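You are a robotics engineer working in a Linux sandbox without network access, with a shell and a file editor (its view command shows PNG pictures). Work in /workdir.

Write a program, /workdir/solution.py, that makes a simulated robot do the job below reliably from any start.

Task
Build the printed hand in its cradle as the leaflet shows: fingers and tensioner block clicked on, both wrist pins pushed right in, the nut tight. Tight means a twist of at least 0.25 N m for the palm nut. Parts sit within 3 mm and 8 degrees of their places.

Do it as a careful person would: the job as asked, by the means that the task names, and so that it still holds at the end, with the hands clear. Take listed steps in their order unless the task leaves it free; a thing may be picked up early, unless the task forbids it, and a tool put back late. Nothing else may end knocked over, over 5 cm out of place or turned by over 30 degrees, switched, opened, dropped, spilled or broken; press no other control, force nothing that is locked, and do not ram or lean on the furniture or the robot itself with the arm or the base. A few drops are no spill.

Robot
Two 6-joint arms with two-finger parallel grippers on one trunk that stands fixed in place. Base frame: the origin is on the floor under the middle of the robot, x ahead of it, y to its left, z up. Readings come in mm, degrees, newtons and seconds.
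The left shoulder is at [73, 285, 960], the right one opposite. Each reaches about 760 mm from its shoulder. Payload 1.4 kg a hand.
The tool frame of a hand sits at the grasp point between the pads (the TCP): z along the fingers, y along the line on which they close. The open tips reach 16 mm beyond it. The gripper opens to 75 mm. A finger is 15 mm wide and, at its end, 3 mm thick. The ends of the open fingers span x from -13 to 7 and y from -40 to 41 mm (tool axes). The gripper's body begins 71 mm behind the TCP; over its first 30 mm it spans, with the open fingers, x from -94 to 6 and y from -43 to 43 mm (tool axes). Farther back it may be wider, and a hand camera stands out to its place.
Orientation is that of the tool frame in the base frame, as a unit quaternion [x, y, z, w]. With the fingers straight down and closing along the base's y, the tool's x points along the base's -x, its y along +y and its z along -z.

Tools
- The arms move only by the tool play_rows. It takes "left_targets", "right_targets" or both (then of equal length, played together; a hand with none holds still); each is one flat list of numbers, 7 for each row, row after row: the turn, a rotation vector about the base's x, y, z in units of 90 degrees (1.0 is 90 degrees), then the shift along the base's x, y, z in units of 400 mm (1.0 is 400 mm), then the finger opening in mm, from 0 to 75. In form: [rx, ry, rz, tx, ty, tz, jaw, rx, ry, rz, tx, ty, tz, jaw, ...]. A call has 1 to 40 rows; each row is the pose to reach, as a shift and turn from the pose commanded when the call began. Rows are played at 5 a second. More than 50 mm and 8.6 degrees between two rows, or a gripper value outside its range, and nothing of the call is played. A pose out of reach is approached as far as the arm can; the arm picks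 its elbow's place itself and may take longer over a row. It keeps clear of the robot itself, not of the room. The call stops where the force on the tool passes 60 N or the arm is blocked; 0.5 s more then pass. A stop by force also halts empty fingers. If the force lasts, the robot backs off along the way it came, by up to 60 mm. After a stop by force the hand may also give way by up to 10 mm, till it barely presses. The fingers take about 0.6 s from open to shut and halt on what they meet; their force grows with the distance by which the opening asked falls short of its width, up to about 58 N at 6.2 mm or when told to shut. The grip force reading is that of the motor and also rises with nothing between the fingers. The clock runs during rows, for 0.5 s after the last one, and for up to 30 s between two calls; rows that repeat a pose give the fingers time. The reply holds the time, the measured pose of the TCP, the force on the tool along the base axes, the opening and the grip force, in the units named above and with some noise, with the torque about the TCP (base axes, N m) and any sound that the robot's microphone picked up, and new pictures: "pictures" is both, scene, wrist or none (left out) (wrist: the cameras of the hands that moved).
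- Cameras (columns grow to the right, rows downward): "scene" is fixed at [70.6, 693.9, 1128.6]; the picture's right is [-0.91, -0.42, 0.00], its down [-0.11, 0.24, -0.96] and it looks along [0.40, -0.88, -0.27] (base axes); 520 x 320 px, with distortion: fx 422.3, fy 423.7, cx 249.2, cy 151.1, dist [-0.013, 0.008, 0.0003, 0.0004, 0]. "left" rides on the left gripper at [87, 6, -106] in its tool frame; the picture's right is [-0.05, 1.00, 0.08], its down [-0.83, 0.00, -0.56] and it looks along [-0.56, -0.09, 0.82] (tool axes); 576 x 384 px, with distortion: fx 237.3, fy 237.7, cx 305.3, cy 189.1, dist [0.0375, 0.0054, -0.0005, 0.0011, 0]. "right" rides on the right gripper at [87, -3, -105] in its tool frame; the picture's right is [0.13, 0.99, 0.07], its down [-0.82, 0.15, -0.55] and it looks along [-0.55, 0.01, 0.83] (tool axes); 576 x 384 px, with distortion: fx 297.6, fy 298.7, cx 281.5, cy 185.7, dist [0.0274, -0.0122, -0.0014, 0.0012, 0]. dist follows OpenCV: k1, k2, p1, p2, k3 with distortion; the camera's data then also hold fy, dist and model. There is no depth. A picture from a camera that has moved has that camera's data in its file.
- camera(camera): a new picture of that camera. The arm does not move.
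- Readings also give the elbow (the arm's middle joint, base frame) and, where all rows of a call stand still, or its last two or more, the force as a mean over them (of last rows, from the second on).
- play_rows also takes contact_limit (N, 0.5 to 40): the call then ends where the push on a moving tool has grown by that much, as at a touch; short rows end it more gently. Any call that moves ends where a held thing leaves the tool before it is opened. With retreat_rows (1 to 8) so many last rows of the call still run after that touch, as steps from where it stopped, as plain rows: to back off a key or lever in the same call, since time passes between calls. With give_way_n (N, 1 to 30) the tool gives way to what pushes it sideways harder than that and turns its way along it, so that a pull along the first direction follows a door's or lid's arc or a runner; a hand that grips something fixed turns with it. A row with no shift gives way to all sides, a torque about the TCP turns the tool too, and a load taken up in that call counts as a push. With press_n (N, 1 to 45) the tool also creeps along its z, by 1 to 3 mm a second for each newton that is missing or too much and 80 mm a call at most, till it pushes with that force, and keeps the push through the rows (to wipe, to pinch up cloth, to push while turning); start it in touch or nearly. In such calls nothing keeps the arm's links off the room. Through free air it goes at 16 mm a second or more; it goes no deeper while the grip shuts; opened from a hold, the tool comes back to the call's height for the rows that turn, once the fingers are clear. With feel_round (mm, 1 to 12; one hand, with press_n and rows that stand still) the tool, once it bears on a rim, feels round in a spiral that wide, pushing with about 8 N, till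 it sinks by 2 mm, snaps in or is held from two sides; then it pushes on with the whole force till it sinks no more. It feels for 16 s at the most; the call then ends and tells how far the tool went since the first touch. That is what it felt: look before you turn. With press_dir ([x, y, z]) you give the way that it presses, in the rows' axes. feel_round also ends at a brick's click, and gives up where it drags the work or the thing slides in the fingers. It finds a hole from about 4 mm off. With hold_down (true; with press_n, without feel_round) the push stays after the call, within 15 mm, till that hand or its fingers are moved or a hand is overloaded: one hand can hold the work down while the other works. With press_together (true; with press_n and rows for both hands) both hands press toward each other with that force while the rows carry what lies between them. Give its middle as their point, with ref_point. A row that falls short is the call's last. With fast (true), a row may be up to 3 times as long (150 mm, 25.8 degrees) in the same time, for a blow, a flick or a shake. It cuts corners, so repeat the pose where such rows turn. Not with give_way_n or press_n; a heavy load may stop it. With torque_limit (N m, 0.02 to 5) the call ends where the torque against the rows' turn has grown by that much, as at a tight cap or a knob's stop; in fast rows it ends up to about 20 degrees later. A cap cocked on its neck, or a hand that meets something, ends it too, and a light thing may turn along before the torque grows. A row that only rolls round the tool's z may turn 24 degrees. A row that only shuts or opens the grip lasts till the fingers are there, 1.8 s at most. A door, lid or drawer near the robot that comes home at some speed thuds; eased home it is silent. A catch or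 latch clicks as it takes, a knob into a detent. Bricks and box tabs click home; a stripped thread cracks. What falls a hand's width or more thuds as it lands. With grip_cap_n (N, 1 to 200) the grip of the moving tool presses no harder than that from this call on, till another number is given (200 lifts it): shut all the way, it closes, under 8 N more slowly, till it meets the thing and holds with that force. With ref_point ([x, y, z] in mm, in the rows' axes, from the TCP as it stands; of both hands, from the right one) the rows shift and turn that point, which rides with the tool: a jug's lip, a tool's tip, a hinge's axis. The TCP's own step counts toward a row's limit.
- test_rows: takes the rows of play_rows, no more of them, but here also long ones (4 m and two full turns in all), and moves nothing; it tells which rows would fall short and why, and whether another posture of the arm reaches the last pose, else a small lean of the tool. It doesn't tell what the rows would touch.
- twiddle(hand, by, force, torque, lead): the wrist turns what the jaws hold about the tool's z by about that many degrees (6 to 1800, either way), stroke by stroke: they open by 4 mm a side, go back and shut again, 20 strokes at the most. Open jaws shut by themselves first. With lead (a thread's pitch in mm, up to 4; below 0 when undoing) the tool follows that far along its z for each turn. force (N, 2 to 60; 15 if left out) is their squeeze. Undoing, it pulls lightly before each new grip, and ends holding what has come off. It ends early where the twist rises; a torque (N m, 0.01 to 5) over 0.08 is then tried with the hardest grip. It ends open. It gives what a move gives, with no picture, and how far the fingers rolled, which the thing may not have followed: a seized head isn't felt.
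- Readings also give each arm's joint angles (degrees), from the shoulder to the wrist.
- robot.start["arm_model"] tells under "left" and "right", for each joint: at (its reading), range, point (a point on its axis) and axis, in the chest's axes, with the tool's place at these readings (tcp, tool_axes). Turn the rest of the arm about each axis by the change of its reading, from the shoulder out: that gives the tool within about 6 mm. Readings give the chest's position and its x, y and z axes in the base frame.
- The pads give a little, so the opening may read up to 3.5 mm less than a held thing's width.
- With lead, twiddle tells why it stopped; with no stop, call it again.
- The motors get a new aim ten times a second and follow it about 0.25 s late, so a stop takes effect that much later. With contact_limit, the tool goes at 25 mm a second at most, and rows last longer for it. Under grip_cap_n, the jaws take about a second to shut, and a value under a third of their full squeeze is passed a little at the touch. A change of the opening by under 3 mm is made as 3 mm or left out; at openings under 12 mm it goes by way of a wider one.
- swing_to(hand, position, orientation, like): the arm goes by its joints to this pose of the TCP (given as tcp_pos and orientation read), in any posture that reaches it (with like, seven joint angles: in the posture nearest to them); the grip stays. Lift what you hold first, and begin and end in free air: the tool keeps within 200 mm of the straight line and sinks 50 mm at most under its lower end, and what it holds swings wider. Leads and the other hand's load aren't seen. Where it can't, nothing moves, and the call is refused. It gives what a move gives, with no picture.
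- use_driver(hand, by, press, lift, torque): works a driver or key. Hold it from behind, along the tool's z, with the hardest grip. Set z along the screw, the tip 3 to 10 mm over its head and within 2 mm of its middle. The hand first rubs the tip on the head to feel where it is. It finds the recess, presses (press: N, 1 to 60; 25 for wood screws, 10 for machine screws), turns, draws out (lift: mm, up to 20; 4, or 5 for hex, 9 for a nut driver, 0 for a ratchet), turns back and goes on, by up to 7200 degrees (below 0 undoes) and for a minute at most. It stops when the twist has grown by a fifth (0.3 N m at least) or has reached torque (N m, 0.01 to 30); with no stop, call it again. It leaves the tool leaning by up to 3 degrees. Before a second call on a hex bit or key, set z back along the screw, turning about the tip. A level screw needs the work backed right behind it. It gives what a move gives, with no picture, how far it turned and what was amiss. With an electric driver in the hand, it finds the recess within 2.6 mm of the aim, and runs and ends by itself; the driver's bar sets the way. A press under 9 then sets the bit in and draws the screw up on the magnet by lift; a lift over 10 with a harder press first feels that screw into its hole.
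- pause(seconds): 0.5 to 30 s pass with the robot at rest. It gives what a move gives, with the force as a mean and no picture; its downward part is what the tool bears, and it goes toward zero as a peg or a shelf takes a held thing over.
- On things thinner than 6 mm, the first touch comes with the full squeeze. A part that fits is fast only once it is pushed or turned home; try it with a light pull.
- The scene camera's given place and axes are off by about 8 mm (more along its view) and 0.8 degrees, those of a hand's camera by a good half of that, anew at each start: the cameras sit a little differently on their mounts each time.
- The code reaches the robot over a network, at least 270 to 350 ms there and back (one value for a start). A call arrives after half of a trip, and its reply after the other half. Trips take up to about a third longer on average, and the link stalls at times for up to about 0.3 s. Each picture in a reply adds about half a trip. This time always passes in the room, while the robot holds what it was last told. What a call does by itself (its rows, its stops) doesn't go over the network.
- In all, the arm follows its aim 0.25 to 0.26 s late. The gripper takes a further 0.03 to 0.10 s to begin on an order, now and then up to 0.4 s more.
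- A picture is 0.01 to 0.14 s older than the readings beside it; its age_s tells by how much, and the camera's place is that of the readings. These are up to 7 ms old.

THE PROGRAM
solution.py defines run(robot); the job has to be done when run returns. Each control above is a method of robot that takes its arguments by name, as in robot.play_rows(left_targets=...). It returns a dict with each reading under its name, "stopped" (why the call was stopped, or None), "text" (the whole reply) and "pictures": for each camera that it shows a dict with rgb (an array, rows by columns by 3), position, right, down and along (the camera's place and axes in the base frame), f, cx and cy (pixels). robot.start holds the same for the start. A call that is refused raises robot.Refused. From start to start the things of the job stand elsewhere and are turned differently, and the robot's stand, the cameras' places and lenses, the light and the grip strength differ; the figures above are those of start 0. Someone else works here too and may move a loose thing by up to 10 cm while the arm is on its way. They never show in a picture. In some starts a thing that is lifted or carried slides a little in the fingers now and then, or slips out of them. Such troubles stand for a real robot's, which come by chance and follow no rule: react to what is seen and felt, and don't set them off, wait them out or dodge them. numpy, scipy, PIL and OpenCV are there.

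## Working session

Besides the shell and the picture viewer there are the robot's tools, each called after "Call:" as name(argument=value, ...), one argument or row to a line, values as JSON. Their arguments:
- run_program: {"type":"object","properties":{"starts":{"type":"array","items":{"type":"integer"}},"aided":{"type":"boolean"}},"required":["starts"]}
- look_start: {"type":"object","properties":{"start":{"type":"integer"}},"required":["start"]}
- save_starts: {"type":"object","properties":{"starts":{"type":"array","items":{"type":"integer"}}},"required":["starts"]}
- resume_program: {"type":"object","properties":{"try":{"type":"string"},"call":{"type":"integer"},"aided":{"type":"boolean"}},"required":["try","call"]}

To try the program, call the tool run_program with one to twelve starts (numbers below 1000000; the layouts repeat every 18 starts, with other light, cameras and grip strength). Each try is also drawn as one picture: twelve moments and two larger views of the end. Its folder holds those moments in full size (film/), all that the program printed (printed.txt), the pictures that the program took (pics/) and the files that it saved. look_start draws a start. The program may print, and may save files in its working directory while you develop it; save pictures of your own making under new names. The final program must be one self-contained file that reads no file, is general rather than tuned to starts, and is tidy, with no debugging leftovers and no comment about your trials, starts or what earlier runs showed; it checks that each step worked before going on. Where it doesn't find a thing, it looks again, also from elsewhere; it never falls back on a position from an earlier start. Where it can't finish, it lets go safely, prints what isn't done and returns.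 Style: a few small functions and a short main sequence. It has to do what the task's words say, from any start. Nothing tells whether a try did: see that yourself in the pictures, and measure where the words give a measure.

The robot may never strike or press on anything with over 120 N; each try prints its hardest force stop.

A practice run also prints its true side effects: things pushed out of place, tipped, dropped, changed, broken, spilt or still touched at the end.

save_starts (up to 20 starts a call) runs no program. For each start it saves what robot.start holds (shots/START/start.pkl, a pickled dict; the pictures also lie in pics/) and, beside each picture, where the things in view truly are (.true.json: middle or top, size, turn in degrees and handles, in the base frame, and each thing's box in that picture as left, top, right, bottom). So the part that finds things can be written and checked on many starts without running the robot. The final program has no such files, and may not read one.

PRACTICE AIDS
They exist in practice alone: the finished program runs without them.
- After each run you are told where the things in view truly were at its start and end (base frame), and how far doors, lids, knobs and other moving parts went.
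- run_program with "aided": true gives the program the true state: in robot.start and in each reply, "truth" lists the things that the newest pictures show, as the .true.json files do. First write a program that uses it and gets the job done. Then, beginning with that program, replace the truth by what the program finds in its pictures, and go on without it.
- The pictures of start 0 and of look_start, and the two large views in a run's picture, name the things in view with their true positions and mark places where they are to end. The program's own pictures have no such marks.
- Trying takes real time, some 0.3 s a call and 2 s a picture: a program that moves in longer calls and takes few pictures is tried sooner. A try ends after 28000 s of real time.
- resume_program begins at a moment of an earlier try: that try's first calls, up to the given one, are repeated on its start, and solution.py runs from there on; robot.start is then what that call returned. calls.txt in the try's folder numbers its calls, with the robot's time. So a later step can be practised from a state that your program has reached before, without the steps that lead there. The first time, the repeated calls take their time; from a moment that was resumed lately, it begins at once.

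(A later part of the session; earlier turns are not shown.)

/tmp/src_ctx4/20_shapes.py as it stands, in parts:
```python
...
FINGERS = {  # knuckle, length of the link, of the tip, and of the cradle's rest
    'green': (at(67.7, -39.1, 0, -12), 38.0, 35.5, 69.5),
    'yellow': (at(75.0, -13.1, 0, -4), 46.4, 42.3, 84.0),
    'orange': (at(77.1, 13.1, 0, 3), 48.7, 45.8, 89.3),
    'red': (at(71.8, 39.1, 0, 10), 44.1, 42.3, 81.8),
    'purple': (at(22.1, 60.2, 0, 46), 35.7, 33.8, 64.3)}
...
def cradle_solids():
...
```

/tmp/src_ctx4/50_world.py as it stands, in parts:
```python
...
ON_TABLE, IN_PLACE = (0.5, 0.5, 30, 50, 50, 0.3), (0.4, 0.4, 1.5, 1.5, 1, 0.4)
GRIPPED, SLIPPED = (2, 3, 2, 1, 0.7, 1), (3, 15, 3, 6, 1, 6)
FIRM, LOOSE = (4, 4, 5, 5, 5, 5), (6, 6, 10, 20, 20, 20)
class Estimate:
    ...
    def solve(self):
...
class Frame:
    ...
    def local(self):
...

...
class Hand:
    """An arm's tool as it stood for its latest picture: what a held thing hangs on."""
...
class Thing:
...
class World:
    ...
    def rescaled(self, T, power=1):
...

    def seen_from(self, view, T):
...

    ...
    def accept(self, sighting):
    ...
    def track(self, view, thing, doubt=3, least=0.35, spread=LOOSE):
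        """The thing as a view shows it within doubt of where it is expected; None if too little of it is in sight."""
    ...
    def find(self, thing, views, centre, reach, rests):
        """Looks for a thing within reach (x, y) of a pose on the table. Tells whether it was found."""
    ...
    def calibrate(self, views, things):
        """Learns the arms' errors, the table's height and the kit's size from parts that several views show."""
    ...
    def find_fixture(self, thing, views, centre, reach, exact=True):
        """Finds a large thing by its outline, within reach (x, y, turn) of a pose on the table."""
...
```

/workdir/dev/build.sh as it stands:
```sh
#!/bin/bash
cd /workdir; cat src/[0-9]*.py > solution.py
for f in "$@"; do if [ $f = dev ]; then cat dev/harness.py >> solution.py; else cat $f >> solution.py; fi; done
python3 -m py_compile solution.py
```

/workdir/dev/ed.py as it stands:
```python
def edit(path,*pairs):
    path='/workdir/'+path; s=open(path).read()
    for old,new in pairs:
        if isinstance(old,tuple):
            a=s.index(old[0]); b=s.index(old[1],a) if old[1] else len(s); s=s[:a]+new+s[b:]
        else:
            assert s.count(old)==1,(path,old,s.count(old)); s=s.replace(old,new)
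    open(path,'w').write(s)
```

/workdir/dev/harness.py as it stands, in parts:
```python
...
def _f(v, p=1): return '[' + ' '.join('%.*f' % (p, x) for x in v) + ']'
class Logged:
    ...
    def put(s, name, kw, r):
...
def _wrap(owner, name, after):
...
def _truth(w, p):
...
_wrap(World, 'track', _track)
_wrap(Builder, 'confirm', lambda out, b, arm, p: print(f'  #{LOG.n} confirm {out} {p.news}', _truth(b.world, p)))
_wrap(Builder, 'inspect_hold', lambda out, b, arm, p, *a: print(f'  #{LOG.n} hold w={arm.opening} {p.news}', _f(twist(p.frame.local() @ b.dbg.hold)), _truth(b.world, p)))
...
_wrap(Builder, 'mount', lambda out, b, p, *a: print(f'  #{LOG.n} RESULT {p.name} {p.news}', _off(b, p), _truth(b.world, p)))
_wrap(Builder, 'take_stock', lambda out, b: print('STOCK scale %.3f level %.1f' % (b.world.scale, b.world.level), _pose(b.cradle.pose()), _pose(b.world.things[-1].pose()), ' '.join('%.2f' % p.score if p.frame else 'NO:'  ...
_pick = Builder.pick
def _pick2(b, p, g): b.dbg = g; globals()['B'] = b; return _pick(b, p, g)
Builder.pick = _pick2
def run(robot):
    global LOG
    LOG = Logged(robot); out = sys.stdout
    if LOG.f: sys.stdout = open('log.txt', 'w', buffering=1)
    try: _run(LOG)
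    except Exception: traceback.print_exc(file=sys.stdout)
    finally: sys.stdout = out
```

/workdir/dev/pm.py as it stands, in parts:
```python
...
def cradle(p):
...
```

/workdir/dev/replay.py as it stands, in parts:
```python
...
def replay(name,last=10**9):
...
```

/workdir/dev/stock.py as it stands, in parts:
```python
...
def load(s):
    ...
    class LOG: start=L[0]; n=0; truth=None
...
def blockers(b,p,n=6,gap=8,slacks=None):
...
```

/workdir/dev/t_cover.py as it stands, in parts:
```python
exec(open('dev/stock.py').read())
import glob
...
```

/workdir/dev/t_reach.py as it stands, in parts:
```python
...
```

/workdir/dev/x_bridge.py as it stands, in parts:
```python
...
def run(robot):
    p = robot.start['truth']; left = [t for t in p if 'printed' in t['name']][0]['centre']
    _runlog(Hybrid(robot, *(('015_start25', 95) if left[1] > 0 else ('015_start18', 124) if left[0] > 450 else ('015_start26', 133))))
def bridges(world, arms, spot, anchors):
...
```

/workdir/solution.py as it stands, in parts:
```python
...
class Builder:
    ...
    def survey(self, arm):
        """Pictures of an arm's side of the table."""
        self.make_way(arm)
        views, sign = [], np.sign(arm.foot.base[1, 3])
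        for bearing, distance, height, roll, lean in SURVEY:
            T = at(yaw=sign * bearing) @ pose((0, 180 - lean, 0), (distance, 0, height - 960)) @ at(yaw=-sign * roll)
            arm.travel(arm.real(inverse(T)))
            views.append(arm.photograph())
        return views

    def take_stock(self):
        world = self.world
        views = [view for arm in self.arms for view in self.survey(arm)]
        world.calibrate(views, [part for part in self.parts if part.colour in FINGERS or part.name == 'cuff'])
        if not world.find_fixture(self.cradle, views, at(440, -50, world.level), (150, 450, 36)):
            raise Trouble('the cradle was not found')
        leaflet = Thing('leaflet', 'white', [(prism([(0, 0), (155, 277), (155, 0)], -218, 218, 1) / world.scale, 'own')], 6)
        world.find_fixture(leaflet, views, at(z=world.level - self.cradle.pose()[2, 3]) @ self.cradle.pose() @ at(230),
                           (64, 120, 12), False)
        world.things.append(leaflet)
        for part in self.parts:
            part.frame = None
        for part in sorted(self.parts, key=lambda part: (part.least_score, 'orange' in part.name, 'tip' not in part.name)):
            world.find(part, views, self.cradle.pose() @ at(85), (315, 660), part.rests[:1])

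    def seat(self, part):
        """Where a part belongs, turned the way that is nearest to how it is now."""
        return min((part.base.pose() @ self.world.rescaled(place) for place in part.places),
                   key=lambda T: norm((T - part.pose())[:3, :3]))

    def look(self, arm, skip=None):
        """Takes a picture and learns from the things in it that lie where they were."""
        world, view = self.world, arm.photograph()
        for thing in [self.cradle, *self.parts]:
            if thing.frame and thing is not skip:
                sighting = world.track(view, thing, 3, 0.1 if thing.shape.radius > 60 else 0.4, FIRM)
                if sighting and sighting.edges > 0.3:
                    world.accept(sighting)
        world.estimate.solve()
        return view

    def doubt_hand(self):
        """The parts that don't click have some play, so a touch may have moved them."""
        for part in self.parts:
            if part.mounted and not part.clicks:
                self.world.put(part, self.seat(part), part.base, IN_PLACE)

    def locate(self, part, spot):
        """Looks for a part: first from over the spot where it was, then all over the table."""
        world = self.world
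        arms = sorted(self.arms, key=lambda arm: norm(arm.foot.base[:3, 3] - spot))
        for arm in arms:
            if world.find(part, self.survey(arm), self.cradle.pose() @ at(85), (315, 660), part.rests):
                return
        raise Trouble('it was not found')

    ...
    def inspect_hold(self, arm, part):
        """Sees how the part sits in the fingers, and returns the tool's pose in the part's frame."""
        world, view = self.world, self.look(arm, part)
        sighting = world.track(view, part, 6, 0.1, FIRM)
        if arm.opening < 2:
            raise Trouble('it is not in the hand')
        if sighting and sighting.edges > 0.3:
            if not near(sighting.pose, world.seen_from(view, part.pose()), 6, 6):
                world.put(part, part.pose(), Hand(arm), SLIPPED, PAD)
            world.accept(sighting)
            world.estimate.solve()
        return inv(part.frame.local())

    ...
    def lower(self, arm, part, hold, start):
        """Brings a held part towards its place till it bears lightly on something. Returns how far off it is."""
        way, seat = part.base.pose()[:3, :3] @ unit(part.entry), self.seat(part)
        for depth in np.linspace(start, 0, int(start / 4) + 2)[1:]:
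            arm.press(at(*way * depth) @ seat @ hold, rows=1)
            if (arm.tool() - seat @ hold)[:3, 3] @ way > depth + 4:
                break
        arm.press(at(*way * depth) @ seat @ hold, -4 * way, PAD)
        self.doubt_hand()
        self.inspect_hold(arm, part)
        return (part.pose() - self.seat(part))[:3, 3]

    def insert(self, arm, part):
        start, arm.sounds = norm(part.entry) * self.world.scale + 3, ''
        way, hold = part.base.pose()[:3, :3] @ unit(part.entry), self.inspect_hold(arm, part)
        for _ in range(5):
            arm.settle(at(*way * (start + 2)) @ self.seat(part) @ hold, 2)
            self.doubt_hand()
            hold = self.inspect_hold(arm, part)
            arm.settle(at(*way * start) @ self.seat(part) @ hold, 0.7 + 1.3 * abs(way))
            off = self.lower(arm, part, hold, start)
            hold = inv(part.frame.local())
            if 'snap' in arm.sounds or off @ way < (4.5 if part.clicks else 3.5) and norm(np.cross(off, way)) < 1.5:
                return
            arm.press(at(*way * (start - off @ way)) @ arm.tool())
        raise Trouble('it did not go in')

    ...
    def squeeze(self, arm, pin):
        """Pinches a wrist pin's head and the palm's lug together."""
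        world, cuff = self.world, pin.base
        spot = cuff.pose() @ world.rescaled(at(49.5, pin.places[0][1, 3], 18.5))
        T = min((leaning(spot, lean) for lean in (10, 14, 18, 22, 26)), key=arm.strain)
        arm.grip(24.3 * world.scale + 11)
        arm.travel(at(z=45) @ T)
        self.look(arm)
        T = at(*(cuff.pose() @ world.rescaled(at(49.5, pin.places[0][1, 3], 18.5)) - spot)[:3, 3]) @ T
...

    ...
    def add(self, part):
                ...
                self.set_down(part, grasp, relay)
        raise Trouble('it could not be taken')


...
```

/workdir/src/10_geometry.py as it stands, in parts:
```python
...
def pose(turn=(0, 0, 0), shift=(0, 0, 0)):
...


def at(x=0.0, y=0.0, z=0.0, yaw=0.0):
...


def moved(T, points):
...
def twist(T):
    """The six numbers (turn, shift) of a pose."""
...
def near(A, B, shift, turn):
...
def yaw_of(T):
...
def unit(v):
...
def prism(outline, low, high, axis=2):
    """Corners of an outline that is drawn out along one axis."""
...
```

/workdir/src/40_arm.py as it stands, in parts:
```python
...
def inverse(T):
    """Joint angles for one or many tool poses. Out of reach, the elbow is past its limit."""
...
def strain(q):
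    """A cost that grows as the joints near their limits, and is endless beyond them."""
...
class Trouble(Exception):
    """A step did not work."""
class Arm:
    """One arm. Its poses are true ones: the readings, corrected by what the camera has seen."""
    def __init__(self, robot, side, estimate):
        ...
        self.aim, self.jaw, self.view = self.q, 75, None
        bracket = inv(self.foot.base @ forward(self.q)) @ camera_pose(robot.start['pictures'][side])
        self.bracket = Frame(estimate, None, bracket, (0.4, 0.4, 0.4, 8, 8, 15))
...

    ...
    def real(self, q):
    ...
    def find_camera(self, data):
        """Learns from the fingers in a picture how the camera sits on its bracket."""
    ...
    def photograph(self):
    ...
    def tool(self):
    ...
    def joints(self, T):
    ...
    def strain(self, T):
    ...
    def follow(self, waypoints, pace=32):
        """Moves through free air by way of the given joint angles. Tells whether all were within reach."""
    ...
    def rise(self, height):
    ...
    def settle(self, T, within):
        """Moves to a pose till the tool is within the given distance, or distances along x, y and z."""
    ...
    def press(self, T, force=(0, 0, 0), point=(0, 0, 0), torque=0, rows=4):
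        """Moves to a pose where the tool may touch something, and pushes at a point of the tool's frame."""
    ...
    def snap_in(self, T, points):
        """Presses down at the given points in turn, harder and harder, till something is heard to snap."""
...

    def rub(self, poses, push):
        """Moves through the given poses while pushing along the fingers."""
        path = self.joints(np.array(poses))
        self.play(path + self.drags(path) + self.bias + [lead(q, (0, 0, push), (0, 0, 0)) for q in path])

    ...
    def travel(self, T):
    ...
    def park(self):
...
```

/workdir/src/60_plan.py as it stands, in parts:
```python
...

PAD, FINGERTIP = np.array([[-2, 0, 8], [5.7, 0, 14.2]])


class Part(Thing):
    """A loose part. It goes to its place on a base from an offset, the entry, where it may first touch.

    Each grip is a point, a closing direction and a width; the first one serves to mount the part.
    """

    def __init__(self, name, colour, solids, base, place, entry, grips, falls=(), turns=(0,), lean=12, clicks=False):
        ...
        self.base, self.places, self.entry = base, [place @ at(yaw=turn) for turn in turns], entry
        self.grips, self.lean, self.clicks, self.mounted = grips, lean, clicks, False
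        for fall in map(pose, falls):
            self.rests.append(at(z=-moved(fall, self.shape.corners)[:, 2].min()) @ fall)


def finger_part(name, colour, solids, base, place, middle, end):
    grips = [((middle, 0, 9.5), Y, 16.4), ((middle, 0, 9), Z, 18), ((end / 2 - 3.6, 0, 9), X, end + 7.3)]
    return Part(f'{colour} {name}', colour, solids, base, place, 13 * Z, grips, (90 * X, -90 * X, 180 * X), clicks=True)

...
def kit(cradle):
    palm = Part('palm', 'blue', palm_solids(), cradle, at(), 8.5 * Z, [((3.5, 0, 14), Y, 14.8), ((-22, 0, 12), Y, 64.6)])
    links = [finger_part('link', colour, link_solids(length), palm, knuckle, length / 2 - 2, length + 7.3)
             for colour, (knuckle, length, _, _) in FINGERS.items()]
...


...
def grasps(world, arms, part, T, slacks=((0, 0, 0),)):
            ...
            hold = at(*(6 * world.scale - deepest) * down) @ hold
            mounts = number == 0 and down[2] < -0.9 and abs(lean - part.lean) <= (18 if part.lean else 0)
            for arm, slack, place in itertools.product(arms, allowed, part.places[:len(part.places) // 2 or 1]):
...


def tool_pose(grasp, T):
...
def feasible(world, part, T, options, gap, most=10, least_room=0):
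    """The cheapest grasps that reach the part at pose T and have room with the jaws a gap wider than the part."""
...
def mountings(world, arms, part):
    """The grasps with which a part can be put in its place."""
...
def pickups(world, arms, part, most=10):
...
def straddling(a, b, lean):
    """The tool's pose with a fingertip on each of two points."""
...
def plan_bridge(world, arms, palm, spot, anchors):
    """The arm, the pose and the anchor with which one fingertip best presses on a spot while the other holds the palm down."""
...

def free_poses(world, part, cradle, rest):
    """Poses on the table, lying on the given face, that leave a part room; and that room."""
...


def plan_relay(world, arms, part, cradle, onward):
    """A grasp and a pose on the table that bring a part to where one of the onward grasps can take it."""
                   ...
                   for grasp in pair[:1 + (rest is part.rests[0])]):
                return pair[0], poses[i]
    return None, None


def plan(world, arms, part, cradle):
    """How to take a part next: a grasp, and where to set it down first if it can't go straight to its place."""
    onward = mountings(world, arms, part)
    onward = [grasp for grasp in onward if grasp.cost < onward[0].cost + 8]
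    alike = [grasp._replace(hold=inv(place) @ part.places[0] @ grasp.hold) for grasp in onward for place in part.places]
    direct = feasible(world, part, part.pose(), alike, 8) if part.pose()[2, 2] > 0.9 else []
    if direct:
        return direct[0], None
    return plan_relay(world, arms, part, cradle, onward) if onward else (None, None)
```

```bash
cd /workdir && cat > src/70_task.py <<'EOF'
# ---------------------------------------------------------------- the job

# Where the fingers go for pictures of the table: bearing, distance and height from an arm's foot, roll and lean.
FIRST_LOOK = [(bearing, 390, -25, -90, 0) for bearing in (70, 45, 20, -5, -30)] + [
    (-45, 360, 0, 0, 15), (-20, 280, 0, 0, 0), (10, 380, 0, 0, 20), (60, 300, 0, 0, 2)]
SECOND_LOOK = [(60, 440, -60, 0, 15), (40, 560, -60, 0, 30), (10, 500, -60, -45, 15), (-10, 500, -60, 0, 30),
               (-30, 380, -60, -45, 15), (0, 260, -60, -45, 0), (30, 380, -60, 90, 0), (60, 500, -60, 90, 15)]
NUDGES = [(-0.5, 0), (-0.5, 0), (-1.2, 1.2), (-1.2, -1.2), (1, -1.2), (1, 1.2)]


class Builder:
    def __init__(self, robot):
        self.cradle = Thing('cradle', 'grey', cradle_solids(), 2.5)
        self.parts, self.grasp = kit(self.cradle), None
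        self.world = World([self.cradle, *self.parts])
        self.arms = [Arm(robot, side, self.world.estimate) for side in ('left', 'right')]
        for self.arm in self.arms:
            self.arm.find_camera(robot.start['pictures'][self.arm.side])

    def use(self, arm):
        """Hands the work to an arm; the other one makes way."""
        self.arms[arm is self.arms[0]].park()
        self.arm = arm

    # Looking

    def survey(self, arm, stations):
        """Pictures of an arm's side of the table."""
        self.use(arm)
        views, sign, arm.jaw = [], np.sign(arm.foot.base[1, 3]), 75
        for bearing, distance, height, roll, lean in stations:
            T = at(yaw=sign * bearing) @ pose((0, 180 - lean, 0), (distance, 0, height)) @ at(yaw=-sign * roll)
            arm.travel(arm.real(inverse(T)))
            views.append(arm.photograph())
        return views

    def take_stock(self):
        """Finds the cradle, the leaflet behind it, and the parts."""
        world = self.world
        views = [view for arm in self.arms for view in self.survey(arm, FIRST_LOOK)]
        world.calibrate(views, [part for part in self.parts if part.colour in FINGERS or part.name == 'cuff'])
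        if not world.find_fixture(self.cradle, views, at(440, -50, world.level), (150, 450, 36)):
            raise Trouble('the cradle was not found')
        leaflet = Thing('leaflet', 'white', [(prism([(0, 0), (155, 277), (155, 0)], -218, 218, 1) / world.scale, 'own')], 6)
        world.find_fixture(leaflet, views, at(z=world.level - self.cradle.pose()[2, 3]) @ self.cradle.pose() @ at(230),
                           (64, 120, 12), False)
        world.things.append(leaflet)
        for part in self.parts:
            part.frame = None
        if not self.find_missing(views):
            self.search([(arm, SECOND_LOOK) for arm in self.arms[::-1]])

    def find_missing(self, views):
        """Looks for the parts whose places are not known, those of plain colours last. Tells whether all were found."""
        return all([part.frame or self.world.find(part, views, self.cradle.pose() @ at(85), (315, 660), part.likely_rests())
                    for part in sorted(self.parts, key=lambda part: (part.least_score, 'orange' in part.name, 'tip' not in part.name))])

    def search(self, rounds):
        return any(self.find_missing(self.survey(arm, stations)) for arm, stations in rounds)

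    def locate(self, part, spot):
        """Looks for a part all over the table, first on the side of the given spot."""
        arms = sorted(self.arms, key=lambda arm: norm(arm.foot.base[:3, 3] - spot))
        self.search([(arm, stations) for arm in arms for stations in (SECOND_LOOK, FIRST_LOOK)])
        if not part.frame:
            raise Trouble('it was not found')

    def look(self, skip=None):
        """Takes a picture and learns from the things in it that lie where they were."""
        world, view = self.world, self.arm.photograph()
        for thing in [self.cradle, *self.parts]:
            if thing.frame and thing is not skip:
                sighting = world.track(view, thing, 3, 0.1 if thing.shape.radius > 60 else 0.4, FIRM)
                if sighting and sighting.edges > 0.3:
                    world.accept(sighting)
        world.estimate.solve()
        return view

    def doubt_hand(self):
        """The parts that don't click have some play, so a touch may have moved them."""
        for part in self.parts:
            if part.mounted and not part.clicks:
                self.world.put(part, self.seat(part), part.base, IN_PLACE)

    def confirm(self, part):
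        """Looks at a loose part from nearby. Tells whether it lies as was thought; if not, finds it anew."""
        world, middle = self.world, self.world.middle(part)
        view = self.look(part)
        sighting = world.track(view, part, 7, 0.2, FIRM)
        if sighting and sighting.edges > 0.38 and sighting.colours > 0.1:
            world.put(part, part.pose(), world.table, ON_TABLE)
            world.accept(sighting)
            world.estimate.solve()
            return True
        if not world.find(part, [view], at(*middle), (130 + part.shape.radius,) * 2, part.likely_rests()):
            self.locate(part, middle)
        return False

    def inspect_hold(self, part, anew=False):
        """Sees how the part sits in the fingers, and returns the tool's pose in the part's frame."""
        world, view = self.world, self.look(part)
        if self.arm.opening < self.grasp.width / 2:
            raise Trouble('it is not in the hand')
        sighting = world.track(view, part, 6, 0.1, FIRM)
        if sighting and sighting.edges > 0.3:
            slipped = not near(sighting.pose, world.seen_from(view, part.pose()), 6, 6)
            if slipped or anew:
                world.put(part, part.pose(), Hand(self.arm), SLIPPED if slipped else GRIPPED, PAD)
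            world.accept(sighting)
            world.estimate.solve()
        return inv(part.frame.local())

    def seat(self, part):
        """Where a part belongs, turned the way that is nearest to how it is now."""
        return min((part.base.pose() @ self.world.rescaled(place) for place in part.places),
                   key=lambda T: norm((T - part.pose())[:3, :3]))

    # Carrying

    def approach(self, part, grasp):
        """Brings the open jaws round a part. Tells whether it was still there."""
        self.use(grasp.arm)
        arm, arm.jaw, T = grasp.arm, 75, tool_pose(grasp, part.pose())
        arm.travel(at(z=10) @ T @ at(*moved(inv(T), self.world.middle(part))[:2] - (8, 0), -55 - 0.4 * part.shape.radius))
        if not self.confirm(part):
            return False
        arm.grip(grasp.opening)
        arm.settle(at(z=19) @ tool_pose(grasp, part.pose()), 4)
        if not self.confirm(part):
            return False
        arm.settle(at(z=17) @ tool_pose(grasp, part.pose()), (2, 2, 5))
        part.touched = True
        arm.settle(tool_pose(grasp, part.pose()), 1.3)
        return True

    def lift(self, part, grasp):
        arm = self.arm
        held = inv(arm.tool()) @ part.pose() @ grasp.hold
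        held = pose(twist(held)[:3] * Y, moved(held, PAD) * (1, 0, 1)) @ at(*-PAD) @ inv(grasp.hold)
        arm.grip(0)
        if abs(arm.opening + 1.5 - grasp.width) > 4:
            raise Trouble('the grip missed')
        self.grasp = grasp
        self.world.put(part, Hand(arm).pose() @ held, Hand(arm), GRIPPED, PAD)
        arm.rise(50)
        self.inspect_hold(part)

    def set_down(self, part, T):
        arm = self.arm
        arm.travel(at(z=50) @ T @ inv(part.frame.local()))
        hold = self.inspect_hold(part, True)
        arm.settle(at(z=5) @ T @ hold, 2.5)
        arm.press(T @ hold)
        self.world.put(part, T, self.world.table, ON_TABLE)
        self.let_go(self.grasp.width + 12)

    def let_go(self, opening, height=50):
        self.grasp = None
        self.arm.grip(opening)
        self.arm.rise(height)

    def fetch(self, part):
        """Gets a part into a hand that can mount it, setting it down on the way where another grasp is needed."""
        for _ in range(8):
            if not part.frame:
                self.locate(part, self.cradle.pose()[:3, 3])
            grasp, relay = plan(self.world, self.arms, part, self.cradle)
            if self.approach(part, grasp):
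                self.lift(part, grasp)
                if relay is None:
                    return
                self.set_down(part, relay)
        raise Trouble('it could not be taken')

    def recover(self, part):
        """After a mishap: lifts the hand clear, lays down what it still holds, or sees where a lost part went."""
        arm, world = self.arm, self.world
        if not self.grasp:
            return self.let_go(arm.opening + 8)
        spot = arm.tool()[:3, 3]
        arm.rise(np.clip(world.level + 110 - spot[2], 5, 60))
        if arm.opening > 2:
            return self.set_down(part, plan_rest(world, arm, part, self.cradle))
        self.grasp = part.frame = None
        arm.grip(75)
        world.find(part, [self.look()], at(*spot), (150, 150), part.rests)

    # Joining

    def lower(self, part, hold, start):
        """Brings a held part towards its place till it bears lightly on something. Returns how far off it is."""
        arm, way, seat = self.arm, part.base.pose()[:3, :3] @ unit(part.entry), self.seat(part)
        for depth in np.linspace(start, 0, int(start / 4) + 2)[1:]:
            arm.press(at(*way * depth) @ seat @ hold, rows=1)
            if (arm.tool() - seat @ hold)[:3, 3] @ way > depth + 4:
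                break
        arm.press(at(*way * depth) @ seat @ hold, -4 * way, PAD)
        self.doubt_hand()
        self.inspect_hold(part)
        return (part.pose() - self.seat(part))[:3, 3]

    def insert(self, part):
        arm, arm.sounds = self.arm, ''
        way, start = part.base.pose()[:3, :3] @ unit(part.entry), norm(part.entry) * self.world.scale + 3
        for nudge in NUDGES:
            hold = at(*nudge) @ self.inspect_hold(part, True)
            arm.settle(at(*way * (start + 2)) @ self.seat(part) @ hold, 2)
            self.doubt_hand()
            hold = at(*nudge) @ self.inspect_hold(part)
            arm.settle(at(*way * start) @ self.seat(part) @ hold, 0.7 + 1.3 * abs(way))
            off = self.lower(part, hold, start)
            if 'snap' in arm.sounds or off @ way < (4.5 if part.clicks else 3.5) and norm(np.cross(off, way)) < 2.7:
                return
            arm.press(at(*way * (start - off @ way)) @ arm.tool())
        raise Trouble('it did not go in')

    def mount(self, part):
        arm, world = self.arm, self.world
        poses = [part.base.pose() @ world.rescaled(at(*part.entry * 1.3) @ place) @ inv(part.frame.local()) for place in part.places]
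        arm.travel(at(z=45) @ min(poses, key=lambda T: arm.strain(T) + abs(arm.joints(T)[5]) / 100))
        self.insert(part)
        if part.clicks and part.entry[2]:
            arm.snap_in(arm.tool(), [world.middle(part)])
        else:
            arm.press(arm.tool())
        part.mounted = True
        world.put(part, self.seat(part), part.base, IN_PLACE)
        self.let_go(self.grasp.width + 6)
        arm.grip(75)
        self.doubt_hand()
        self.look()

    def bridge(self, part):
        """Clicks a finger part on with one fingertip while the other keeps the palm from tipping."""
        world, palm = self.world, self.parts[0]
        spot = self.seat(part) @ world.rescaled(at(part.shape.middle[0], 0, 18))
        arm, T, anchor = plan_bridge(world, self.arms, palm, spot, ON_PALM + ON_LINKS * (part.base is not palm))
        self.use(arm)
        arm.grip(norm(anchor - spot[:3, 3]) - 2.7)
        arm.travel(at(z=35) @ T)
        before, arm.sounds = self.seat(part), ''
        self.doubt_hand()
        self.look()
        change = self.seat(part) @ inv(before)
        arm.settle(at(z=8) @ change @ T, (1, 1, 3))
        arm.snap_in(change @ T, moved(change, spot[:3, 3] + np.outer((0.4, 0.15, -0.1), anchor - spot[:3, 3])))
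        arm.rise(40)

    def squeeze(self, pin):
        """Pinches a wrist pin's head and the palm's lug together."""
        arm, scale = self.arm, self.world.scale
        ends = scale * (pin.places[0][:3, 3] + [(-5, -1, 4.2), (-5, 1, 4.2)])
        grip = min((straddling(*ends, lean) for lean in range(10, 27, 4)), key=lambda T: arm.strain(pin.base.pose() @ T))
        arm.grip(24.3 * scale + 12)
        arm.travel(at(z=45) @ pin.base.pose() @ grip)
        self.look()
        arm.settle(at(z=12) @ pin.base.pose() @ grip, (1, 1, 3))
        arm.settle(pin.base.pose() @ grip, 1)
        for force in (10, 20, 30, 40, 200):
            arm.grip(0, force)
        self.let_go(arm.opening + 8)

    def tighten(self, centre):
        """Turns the nut with a hard grip and a measured torque. Tells whether it held against that."""
        arm = self.arm
        arm.grip(0)
        for torque in np.minimum(0.4 + np.arange(24) / 10, 0.8):
            arm.press(centre @ at(yaw=yaw_of(inv(centre) @ arm.tool())) @ pose(180 * X), -5 * Z, torque=torque)
            if not 0.2 < arm.torque[2] < 0.5:
                break
        return arm.torque[2] > 0.38

    def wind(self, centre, width):
        """One stroke on the nut, with a grip that slips before the thread can strip. Tells whether the nut is tight."""
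        arm, arm.jaw, poses = self.arm, width + 12, plan_stroke(self.arm, centre)
        arm.follow([arm.joints(at(z=16) @ poses[0])])
        arm.settle(at(z=13) @ poses[0], (1.5, 1.5, 4))
        arm.settle(poses[0], 1.2)
        arm.grip(0, 24)
        for batch in np.array_split(poses, len(poses) // 7 + 1):
            if arm.opening < width - 5:
                return False
            arm.rub(batch, 5, 24)
            if arm.torque[2] > 0.19 and self.tighten(centre):
                return True
        return self.tighten(centre)

    def screw(self, nut):
        """Runs the nut down its stud. Tells whether it got tight."""
        world, width = self.world, 24.8 * self.world.scale
        for _ in range(36):
            tight = self.wind(self.seat(nut) @ at(z=17), width)
            self.arm.press(self.arm.tool())
            self.let_go(width + 12, 16)
            self.doubt_hand()
            world.put(nut, self.seat(nut), nut.base, (0.3, 0.3, 30, 0.3, 0.3, 3))
            self.look()
            nut.places = [at(2.2, 0, np.clip((inv(nut.base.pose()) @ nut.pose())[2, 3] / world.scale, 30, 38))]
            if tight:
                return True
        return False

    def fasten(self, part):
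        """Makes a part fast where the leaflet asks for that. Tells whether it is."""
        if part.name == 'nut':
            return self.screw(part)
        for _ in range(2):
            if 'snap' not in self.arm.sounds and part.colour in FINGERS:
                self.bridge(part)
            elif 'snap' not in self.arm.sounds and 'pin' in part.name.split():
                self.squeeze(part)
        return not part.clicks or 'snap' in self.arm.sounds

    def add(self, part):
        """Takes a part from wherever it lies and joins it to the hand, starting afresh after a mishap."""
        for attempt in range(5):
            try:
                if attempt:
                    self.recover(part)
                if not part.mounted:
                    self.fetch(part)
                    self.mount(part)
                return self.fasten(part)
            except Trouble as trouble:
                print(f'{part.name}: {trouble}')
        with contextlib.suppress(Trouble):
            self.recover(part)
        return False


def run(robot):
    builder = Builder(robot)
    builder.take_stock()
    for part in builder.parts:
        if part.base is not builder.cradle and not part.base.mounted:
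            continue
        if ONLY and not any(word in part.name for word in ONLY):
            continue
        if not builder.add(part):
            print('NOT DONE', part.name)
    for arm in builder.arms:
        arm.park()
EOF
python3 - <<'EOF'
import sys; sys.path.insert(0,'/workdir/dev')
from ed import edit
edit('src/40_arm.py',("def rub(self, poses, push):","def rub(self, poses, push, squeeze):"),
("(0, 0, 0)) for q in path])","(0, 0, 0)) for q in path], grip_cap_n=squeeze)"))
edit('src/60_plan.py',
("self.grips, self.lean, self.clicks, self.mounted = grips, lean, clicks, False","self.grips, self.lean, self.clicks, self.touched, self.mounted = grips, lean, clicks, False, False"),
("""[:, 2].min()) @ fall)

""","""[:, 2].min()) @ fall)

    def likely_rests(self):
        return self.rests if self.touched else self.rests[:1]

"""),
("""[5.7, 0, 14.2]])
""","""[5.7, 0, 14.2]])
ON_PALM = [(46, y, 20.7) for y in range(-40, 41, 10)]  # where a fingertip can hold the hand down
ON_LINKS = [moved(knuckle, (x, 0, 18.1)) for knuckle, *_ in FINGERS.values() for x in (-16, 13, 24)]
"""),
("def free_poses(",'''def plan_stroke(arm, centre):
    """The longest run of poses that turn the upright tool clockwise about a point."""
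    poses = np.array([centre @ at(yaw=yaw) @ pose(180 * X) for yaw in range(0, 360, 7)])
    poses = poses[np.argsort(arm.joints(poses)[:, 5])]
    return max(np.split(poses, np.flatnonzero(arm.strain(poses) == np.inf)), key=len)[1:]


def free_poses('''),
("def plan_relay(",'''def plan_rest(world, arm, part, cradle):
    """A pose on the table where an arm can lay down the part that it holds."""
    poses, room = free_poses(world, part, cradle, max(part.rests, key=lambda rest: rest[2, :3] @ part.pose()[2, :3]))
    return poses[(arm.strain(poses @ inv(part.frame.local())) - np.minimum(room, 60) + 99 * (poses[:, 0, 3] < 300)).argmin()]


def plan_relay('''),
("""                return pair[0], poses[i]
    return None, None
""","""                return pair[0], poses[i]
    raise Trouble('it cannot be reached')
"""),
("""    onward = mountings(world, arms, part)
""","""    onward = mountings(world, arms, part)
    if not onward:
        raise Trouble('its place cannot be reached')
"""),
("""    if direct:
        return direct[0], None
    return plan_relay(world, arms, part, cradle, onward) if onward else (None, None)
""","""    return (direct[0], None) if direct else plan_relay(world, arms, part, cradle, onward)
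"""))
edit('dev/harness.py',
(("_wrap(Builder, 'confirm'","_wrap(Builder, 'take_stock'"),'''_wrap(Builder, 'confirm', lambda out, b, p: print(f'  #{LOG.n} confirm {out} {p.news}', _truth(b.world, p)))
_wrap(Builder, 'inspect_hold', lambda out, b, p, *a: print(f'  #{LOG.n} hold w={b.arm.opening} {p.news}', _f(twist(p.frame.local() @ b.grasp.hold)), _truth(b.world, p)))
def _off(b, p): return _f(twist(inv(b.seat(p)) @ p.pose()))
_wrap(Builder, 'lower', lambda out, b, p, *a: print(f'  #{LOG.n} LOWER {p.name}', _off(b, p), 'base', _off(b, p.base) if p.base is not b.cradle else ''))
_wrap(Builder, 'mount', lambda out, b, p, *a: print(f'  #{LOG.n} RESULT {p.name} {p.news}', _off(b, p), _truth(b.world, p)))
_wrap(Builder, 'fasten', lambda out, b, p: print(f'  #{LOG.n} FAST {p.name} {out} t={LOG.last.get("t")} real={time.time() - T0:.0f}'))
_wrap(None, 'plan_bridge', lambda out, w, arms, palm, spot, *a: print(f'  #{LOG.n} BRIDGE', out[0].side, _f(moved(inv(spot), out[2])), _f(out[0].joints(out[1]), 0)))
_wrap(Builder, 'wind', lambda out, b, c, w: print(f'  #{LOG.n} WIND {out} z={b.parts[13].places[0][2, 3]:.1f} w={b.arm.opening} tq={b.arm.torque[2]}'))
_wrap(Arm, 'rub', lambda out, arm, poses, *a: print(f'      rub {len(poses)} {arm.torque[2]} w={arm.opening}', _f(twist(inv(poses[-1]) @ arm.tool()))))
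def _press(out, arm, T, force=(0, 0, 0), *a):
    if norm(force) > 4.5: print(f'      #{LOG.n} press {norm(force):.0f}', _f(arm.force, 0), _f(arm.torque, 2), _f(twist(inv(T) @ arm.tool())), arm.sounds.upper())
_wrap(Arm, 'press', _press)
_wrap(Arm, 'grip', lambda out, arm, jaw, *a: jaw == 0 and a != (24,) and print(f'      #{LOG.n} grip {a} w={arm.opening}', LOG.last[arm.side + '_gripper_force'], arm.sounds.upper() if a else ''))
T0 = time.time()
'''),
(("_pick = Builder.pick","def run(robot):"),'''_wrap(Builder, '__init__', lambda out, b, *a: globals().__setitem__('B', b))
'''))
EOF
export OMP_NUM_THREADS=1 OPENBLAS_NUM_THREADS=1; dev/build.sh; cat > dev/t_all.py <<'EOF'
exec(open('dev/stock.py').read())
for s in map(int,sys.argv[1:]):
    b,w=load(s); out=[]
    for p in b.parts:
        seq=''
        try:
            for k in range(4):
                if not p.frame: seq='?'; g=mountings(w,b.arms,p)[0]; break
                g,relay=plan(w,b.arms,p,b.cradle); seq+='%s%.0f'%(g.arm.side[0],g.cost)
                if relay is None: break
                w.put(p,relay,w.table,ON_TABLE)
        except Trouble as t: seq+='FAIL'
        w.put(p,p.base.pose()@w.rescaled(p.places[0]),p.base,IN_PLACE)
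        if p.colour in FINGERS:
            spot=p.pose()@w.rescaled(at(p.shape.middle[0],0,18)); arm,T,a=plan_bridge(w,b.arms,b.parts[0],spot,ON_PALM+ON_LINKS*(p.base is not b.parts[0]))
            seq+='/%s%.0f,%.0f'%(arm.side[0].upper(),arm.strain(T),np.degrees(np.arccos(-T[2,2])))
        if p.name=='nut': seq+='/%d'%(7*len(plan_stroke(g.arm,p.pose()@at(z=17))))
        out.append(seq)
    print(s,*out,flush=True)
EOF
(python3 dev/t_all.py 18 19 20 21 22 23 > /tmp/a.txt 2>&1 &); time python3 dev/t_all.py 24 25 26 29 30 32; sleep 10; cat /tmp/a.txt
```

```text
24 l3r4 r4/R0,21 r10r4/R0,21 ?/R1,21 r6r4/R0,21 r0r2/R0,15 r10r4/R1,21 r5/R1,27 r6/R0,33 r0r5/R1,27 ?/R0,15 ? r7 l0r1/105 l31r7 r10r2 r6r3 r1
25 l10 l4/L0,9 l9l3/L0,9 l3/L0,9 l3/L0,9 l16/L0,9 l9l3/L0,15 r12l3/L0,21 r0l3/L0,21 l7l3/L0,15 l0l3/L0,9 l3 l5 r0l1/245 l13l6 l4 l6l2 l3
26 r4r2 r15/R0,9 r4/R0,9 r11r2/R0,9 r0r2/R0,9 r0r2/R0,9 r0r2/R0,9 r4/R0,9 l6r2/R0,9 l0r2/R0,9 r3r2/R0,9 r3 r5 r1/238 r9r5 r2 r1r2 r2
29 l3 l5/L0,27 r0l5/L0,33 r0l5/L0,27 l0l4/L1,21 r0l3/L0,15 l8/L1,33 r0l12/L1,39 r0l11/L1,33 r5l7/L0,39 l31l3/L0,15 r0l2 l10 l2/56 l14l5 r8l7 r52l2 l10
30 FAIL r3/R0,21 r0r4/R0,21 r4/R1,27 r0r4/R0,33 r3/R0,15 r5/R1,27 r0r6/R0,33 r0r8/R1,39 r8/L0,39 r4/L0,21 r2r2 l18l10 l6r3/70 l3l8 l1r2 l1r12 r6
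32 ? r0l1/L0,9 r0l1/L0,9 r0l1/L0,9 r8l1/L0,9 l1/L0,9 r2l2/L0,15 l2/L0,15 l0l2/L0,15 l2/L0,9 l5l1/L0,9 ? l5 l1/238 l5 l5 l2 l8
18 r3 r7r2/R0,9 r2/R0,9 r0r2/R0,9 r2/R0,9 r0r2/R0,9 r6/R0,9 r4/R0,15 r7/R1,15 l0r3/R0,9 r21r2/R0,9 r3 r5 r13r2/245 l11r5 r5 r4 r3
19 l3r4 ?/R0,9 r2r2/R0,9 r8/R0,9 r2/R0,9 r11/R0,9 r2/R0,9 r6r2/R0,9 l2r2/R0,9 r0r2/R0,9 r2/R0,9 r5r3 r5 r1/238 r9 r17 r23r3 r4
20 r7 r6r2/R0,9 r3/R0,9 r2/R0,9 l0r2/R0,9 r3/R0,9 r0r2/R0,9 l0r2/R0,9 r2/R0,9 r2/R0,9 r11/R0,9 r4 r5 r1/245 r6 r3 r3 r2
21 r6 r4/R0,9 r2/R0,9 r2/R0,9 r3/R0,9 r2/R0,9 r2/R0,9 r2/R0,9 r0r2/R0,9 r2/R0,9 r9r2/R0,9 r19r3 r5 r1/245 l12r6 r3 r9 ?
22 r2 r4r2/R0,9 r2/R0,9 r0r2/R0,9 r2/R0,9 r0r2/R0,9 r2/R0,9 r1r2/R0,9 r3/R0,9 r3/R0,9 r2/R0,9 r14 r5 r1/238 r11 r2 r10r2 r2
23 r5 r0r1/R0,9 r1/R0,9 r2/R0,9 r5/R0,9 r13r1/R0,9 l0r1/R0,9 r0r1/R0,9 r1/R0,9 r2/R0,9 r16r1/R0,9 r3 r5 r1/245 l16r5 l0r2 r3 r3
real	0m35.155s
user	0m32.872s
sys	0m1.618s
```

```bash
cd /workdir && export OMP_NUM_THREADS=1 OPENBLAS_NUM_THREADS=1; grep -h "out of reach" runs/*/log.txt runs/*/printed.txt 2>/dev/null | grep -o "joint [0-9] at its end.*" | sed 's/(1 is at the shoulder)//' | cut -c1-70 | sort | uniq -c | sort -rn | head -5; python3 - <<'EOF'
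exec(open('dev/stock.py').read())
import zlib,glob
L=pickle.load(open('runs/007_start18/log.pkl','rb')); print([j.get('range') for j in L[0]['arm_model']['right']['joints']])
for f in glob.glob('runs/0*/log.txt'):
    if 'out of reach' in open(f).read():
        fh=open(f[:-3]+'pkl','rb'); k=0
        while k<3:
            try: nm,kw,r=pickle.loads(zlib.decompress(pickle.load(fh)))
            except Exception: break
            for key in r:
                if 'hand out of' in key: k+=1; print(f[5:16],r[key.split()[0]+'_joint angles'],r[key][:40])
for s in (24,29,30):
    b,w=load(s); T=b.cradle.pose(); print(s,T[:3,3].round())
    arm=b.arms[int(T[1,3]<0)]; print(w.estimate.x[arm.offsets].round(1))
    q=arm.joints(np.array([T@at(2,0,50,yaw)@pose(180*X) for yaw in range(0,360,20)])); q=q[np.argsort(q[:,5])]; print(q[abs(q[:,5])<125][:,[2,3,5]].T.round())
b,w=load(30); p=b.parts[0]; print(p.pose()[:3,3].round(),yaw_of(p.pose())); print([(g.arm.side,round(g.cost),g.slack,round(g.width)) for g in pickups(w,b.arms,p)]); P,room=free_poses(w,p,b.cradle,p.rests[0]); print(len(P),np.unique((P[:,:2,3]/100).round(),axis=0).tolist())
EOF
```

```text
      2 joint 6 at its end ; short by 6.0 mm and 2.0 degrees)
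      2 joint 6 at its end ; short by 5.0 mm and 2.0 degrees)
      1 joint 6 at its end ; short by 5.0 mm and 3.0 degrees)
      1 joint 6 at its end ; short by 4.0 mm and 3.0 degrees)
      1 joint 6 at its end ; short by 3.0 mm and 4.0 degrees)Traceback (most recent call last):
  File "<stdin>", line 3, in <module>
KeyError: 'joints'
```

```bash
cd /workdir && export OMP_NUM_THREADS=1 OPENBLAS_NUM_THREADS=1; python3 - <<'EOF'
exec(open('dev/stock.py').read())
import zlib,glob,re
L=pickle.load(open('runs/007_start18/log.pkl','rb')); print(re.findall(r"'range': \[[^\]]*\]",str(L[0]['arm_model']['right'])))
for f in glob.glob('runs/0*/log.txt'):
    if 'out of reach' in open(f).read():
        fh=open(f[:-3]+'pkl','rb'); k=0
        while k<2:
            try: nm,kw,r=pickle.loads(zlib.decompress(pickle.load(fh)))
            except Exception: break
            for key in r:
                if 'hand out of' in key: k+=1; print(f[5:16],r[key.split()[0]+'_joint angles'],r[key][:40])
for s in (24,29,30):
    b,w=load(s); T=b.cradle.pose(); print(s,T[:3,3].round())
    arm=b.arms[int(T[1,3]<0)]; print(w.estimate.x[arm.offsets].round(1))
    q=arm.joints(np.array([T@at(2,0,50,yaw)@pose(180*X) for yaw in range(0,360,20)])); q=q[np.argsort(q[:,5])]; print(q[abs(q[:,5])<125][:,[2,3,5]].T.round())
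b,w=load(30); p=b.parts[0]; print(p.pose()[:3,3].round(),yaw_of(p.pose())); print([(g.arm.side,round(g.cost),g.slack,round(g.width)) for g in pickups(w,b.arms,p)]); P,room=free_poses(w,p,b.cradle,p.rests[0]); print(len(P),np.unique((P[:,:2,3]/100).round(),axis=0).tolist())
EOF
```

```text
["'range': [[-148.0, 173.0]"]Traceback (most recent call last):
  File "<stdin>", line 6, in <module>
FileNotFoundError: [Errno 2] No such file or directory: 'runs/005_start7/log.pkl'
```

```bash
cd /workdir && export OMP_NUM_THREADS=1 OPENBLAS_NUM_THREADS=1; python3 - <<'EOF'
exec(open('dev/stock.py').read())
import zlib,glob,re
L=pickle.load(open('runs/007_start18/log.pkl','rb')); m=L[0]['arm_model']['right']; print(m['range'],m['at'])
for f in glob.glob('runs/01*/log.txt')+glob.glob('runs/009*/log.txt'):
    if 'out of reach' in open(f).read():
        fh=open(f[:-3]+'pkl','rb'); k=0
        while k<3:
            try: nm,kw,r=pickle.loads(zlib.decompress(pickle.load(fh)))
            except Exception: break
            for key in r:
                if 'hand out of' in key: k+=1; print(f[5:16],r[key.split()[0]+'_joint angles'],r[key][:40])
for s in (24,29,30):
    b,w=load(s); T=b.cradle.pose(); print(s,T[:3,3].round())
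    arm=b.arms[int(T[1,3]<0)]; print(w.estimate.x[arm.offsets].round(1))
    q=arm.joints(np.array([T@at(2,0,50,yaw)@pose(180*X) for yaw in range(0,360,20)])); q=q[np.argsort(q[:,5])]; print(q[abs(q[:,5])<125][:,[2,3,5]].T.round())
b,w=load(30); p=b.parts[0]; print(p.pose()[:3,3].round(),yaw_of(p.pose())); print([(g.arm.side,round(g.cost),g.slack,round(g.width)) for g in pickups(w,b.arms,p)]); P,room=free_poses(w,p,b.cradle,p.rests[0]); print(len(P),np.unique((P[:,:2,3]/100).round(),axis=0).tolist())
EOF
```

```text
[[-148.0, 173.0], [-88.0, 118.0], [0.0, 0.0], [2.0, 175.0], [-88.0, 88.0], [2.0, 178.0], [-118.0, 118.0]] [-3.89, -11.07, 0.0, 107.23, 83.71, 89.71, -4.61]
015_start18 [-4.0, 30.2, 0.0, 106.6, 41.3, 86.1, 116.9] row 4 (row 4: joint 6 at its end (1 is a
015_start18 [-4.1, 30.2, 0.0, 106.6, 41.3, 86.1, 116.9] row 1 (row 1: joint 6 at its end (1 is a
015_start18 [-4.1, 30.2, 0.0, 106.0, 42.1, 86.3, 116.9] row 1 (row 1: joint 6 at its end (1 is a
009_start19 [25.0, 71.5, 0.0, 17.5, 83.7, 84.2, -86.1] row 23 (row 23: the arm can't take that 
009_start19 [-22.5, 11.4, 0.0, 146.2, 38.3, 77.5, 63.1] row 3 (row 3: the arm would meet the rob
009_start19 [66.1, 52.7, 0.0, 73.0, 65.0, 92.0, -11.1] row 3 (row 3: the arm would meet the rob
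24 [ 505. -247.  766.]
[-0.2  0.1  0.  -2.  -0.7  1. ]
[[  67.   60.   54.   47.   41.   37.   36.   38.   43.   49.   56.   63.
    69.]
 [  71.   74.   77.   80.   83.   85.   85.   84.   82.   79.   75.   72.
    70.]
 [-112.  -92.  -72.  -53.  -34.  -16.    3.   21.   39.   58.   77.   97.
   118.]]
29 [502. 148. 754.]
[-0.  -0.1 -0.1 -2.6 -0.2 -0.3]
[[  57.   50.   42.   33.   24.   18.   17.   23.   31.   40.   48.   56.
    62.]
 [  74.   77.   81.   86.   90.   93.   93.   91.   87.   82.   78.   75.
    72.]
 [-107.  -87.  -67.  -48.  -29.  -11.    7.   26.   44.   63.   83.  103.
   124.]]
30 [ 461. -114.  764.]
[ 0.4 -0.  -0.1 -4.6 -0.2  4.1]
[[  66.   60.   53.   45.   38.   33.   31.   33.   37.   44.   52.   59.
    65.]
 [  73.   76.   79.   83.   86.   89.   90.   89.   87.   83.   80.   77.
    74.]
 [-121. -100.  -80.  -61.  -42.  -24.   -5.   13.   31.   50.   69.   89.
   109.]]
[635. 296. 744.] -156.3363475415013
[('left', 3, (0, 0, 0), 14), ('left', 3, (0, 0, 0), 14), ('left', 6, (0, 0, 0), 14), ('left', 7, (0, 0, 0), 61), ('left', 9, (0, 0, 0), 14), ('left', 10, (0, 0, 0), 61), ('left', 11, (0, 0, 0), 61), ('left', 13, (0, 0, 0), 14), ('left', 13, (0, 0, 0), 61), ('left', 14, (0, 0, 0), 14)]
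1540 [[4.0, -6.0], [4.0, -5.0], [4.0, -4.0], [4.0, -3.0], [4.0, 2.0], [4.0, 3.0], [4.0, 4.0], [5.0, -6.0], [5.0, -5.0], [5.0, -4.0], [5.0, -3.0], [5.0, 2.0], [5.0, 3.0], [5.0, 4.0], [6.0, -6.0], [6.0, -5.0], [6.0, -4.0], [6.0, -3.0], [6.0, -2.0], [6.0, 2.0], [6.0, 3.0], [6.0, 4.0], [7.0, -6.0], [7.0, -5.0]]
```

```bash
cd /workdir && export OMP_NUM_THREADS=1 OPENBLAS_NUM_THREADS=1; python3 - <<'EOF'
import sys; sys.path.insert(0,'/workdir/dev')
from ed import edit
edit('src/60_plan.py',
(("def plan_stroke(","def free_poses("),'''def plan_stroke(arm, centre):
    """The longest run of poses that turn the tool clockwise about a point, each as upright as the arm's reach allows."""
    tilts = [pose(lean * unit(np.cross((centre - arm.foot.base)[:3, 3], Z)), centre[:3, 3]) for lean in np.arange(0, 4, 0.25)]
    poses = np.array([[tilt @ at(yaw=yaw) @ pose(180 * X) @ at(z=-10) for tilt in tilts] for yaw in range(0, 360, 7)])
    poses = poses[np.arange(len(poses)), (arm.strain(poses) < np.inf).argmax(1)]
    poses = poses[np.argsort(arm.joints(poses)[:, 5])]
    return max(np.split(poses, np.flatnonzero(arm.strain(poses) == np.inf)), key=len)[1:]


'''),
("the first one serves to mount the part","those as wide as the first serve to mount the part"),
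("[((3.5, 0, 14), Y, 14.8), ((-22, 0, 12), Y, 64.6)])","\n                [((3.5, 0, 14), unit(Y + skew * X), 14.8) for skew in (0, 0.5, -0.5)] + [((-22, 0, 12), Y, 64.6)])"),
("8.5 * Z, \n","8.5 * Z,\n"),
("mounts = number == 0 and","mounts = width == part.grips[0][2] and"),
("""                return pair[0], poses[i]
    raise Trouble('it cannot be reached')
""","""                return pair[0], poses[i]
    return None
"""),
(("    onward = mountings(world, arms, part)\n",None),'''    options = mountings(world, arms, part)
    for margin in (8, np.inf) if options else ():
        onward = [grasp for grasp in options if grasp.cost < options[0].cost + margin]
        alike = [grasp._replace(hold=inv(place) @ part.places[0] @ grasp.hold) for grasp in onward for place in part.places]
        direct = feasible(world, part, part.pose(), alike, 8) if part.pose()[2, 2] > 0.9 else []
        found = (direct[0], None) if direct else plan_relay(world, arms, part, cradle, onward)
        if found:
            return found
    raise Trouble('it cannot be reached')


'''))
edit('src/70_task.py',
("def tighten(self, centre):","def tighten(self, T):"),
("arm.press(centre @ at(yaw=yaw_of(inv(centre) @ arm.tool())) @ pose(180 * X), -5 * Z","arm.press(T @ at(yaw=yaw_of(inv(T) @ arm.tool())), -5 * Z"),
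("0.19 and self.tighten(centre):","0.19 and self.tighten(batch[-1]):"),("return self.tighten(centre)","return self.tighten(poses[-1])"),
("self.seat(nut) @ at(z=17)","self.seat(nut) @ at(z=7)"))
EOF
sed -i 's/at(z=17)/at(z=7)/' dev/t_all.py; dev/build.sh; (python3 dev/t_all.py 24 29 > /tmp/a.txt 2>&1 &); python3 dev/t_all.py 30 19; sleep 3; cat /tmp/a.txt; dev/build.sh dev
```

```text
30 l3l1r18 r3/R0,21 r0r4/R0,21 r4/R1,27 r0r4/R0,33 r3/R0,15 r5/R1,27 r0r6/R0,33 r0r8/R1,39 r8/L0,39 r4/L0,21 r2r2 l18l10 l6r3/238 l3l8 l1r2 l1r12 r6
19 l3r4 ?/R0,9 r2r2/R0,9 r8/R0,9 r2/R0,9 r11/R0,9 r2/R0,9 r6r2/R0,9 l2r2/R0,9 r0r2/R0,9 r2/R0,9 r5r3 r5 r1/238 r9 r17 r23r3 r4
24 l3r4 r4/R0,21 r10r4/R0,21 ?/R1,21 r6r4/R0,21 r0r2/R0,15 r10r4/R1,21 r5/R1,27 r6/R0,33 r0r5/R1,27 ?/R0,15 ? r7 l0r1/238 l31r7 r10r2 r6r3 r1
29 l3 l5/L0,27 r0l5/L0,33 r0l5/L0,27 l0l4/L1,21 r0l3/L0,15 l8/L1,33 r0l12/L1,39 r0l11/L1,33 r5l7/L0,39 l31l3/L0,15 r0l2 l10 l2/238 l14l5 r8l7 r52l2 l10
```

```bash
cd /workdir && python3 - <<'EOF'
import sys; sys.path.insert(0,'/workdir/dev')
from ed import edit
edit('dev/harness.py',("T0 = time.time()\n","""T0 = time.time()
_add = Builder.add
def _add2(b, p):
    try: return _add(b, p)
    except Exception: traceback.print_exc(file=sys.stdout); b.recover(p)
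Builder.add = _add2
"""))
EOF
dev/build.sh dev; python3 -m pyflakes solution.py 2>&1 | head; export OMP_NUM_THREADS=1 OPENBLAS_NUM_THREADS=1; timeout 500 python3 - <<'EOF' 2>&1 | tail -12 | cut -c1-200
exec(open('dev/replay.py').read())
b=replay('015_start25',75)
EOF
```

```text
python3.13: No module named pyflakes
STOCK scale 0.990 level 746.7 [435 236 766 -4 0] [687 269 747 -6 0] 0.59 0.49 0.41 0.49 0.43 0.44 0.38 0.42 0.38 0.40 0.41 0.46 0.73 0.55 0.61 0.51 0.49 0.55
#38 t=63 PLAN palm at [404 484 747 -91 0] left cost 10 w 15 lean -6  
  #42 confirm True e=0.67 c=0.84 lat 0.4 ray -1.0 rot 0.3 | true [-1.0 1.6 -0.9] 179 0
  #45 confirm True e=0.68 c=0.96 lat 0.5 ray -0.7 rot 0.1 | true [-0.8 0.9 -0.8] 179 0
      #47 grip () w=13.8 60.1 
  #49 hold w=13.8 e=0.71 c=0.96 lat 0.2 ray 0.1 rot 0.3 [-0.1 0.0 -0.3 0.2 -0.1 -0.1] | true [-0.5 0.4 -1.5] 179 0
  #51 hold w=13.8 e=0.68 c=0.85 lat 0.0 ray 0.1 rot 0.2 [-0.2 -0.1 -0.4 0.2 -0.1 -0.0] | true [0.2 -0.0 -1.3] -94 1
  #54 hold w=13.8 e=0.68 c=0.86 lat 0.0 ray -0.1 rot 0.2 [-0.2 -0.1 -0.4 0.2 -0.1 -0.0] | true [-0.7 -0.2 -1.5] -94 0
DIVERGED at 61 play_rows camera
```

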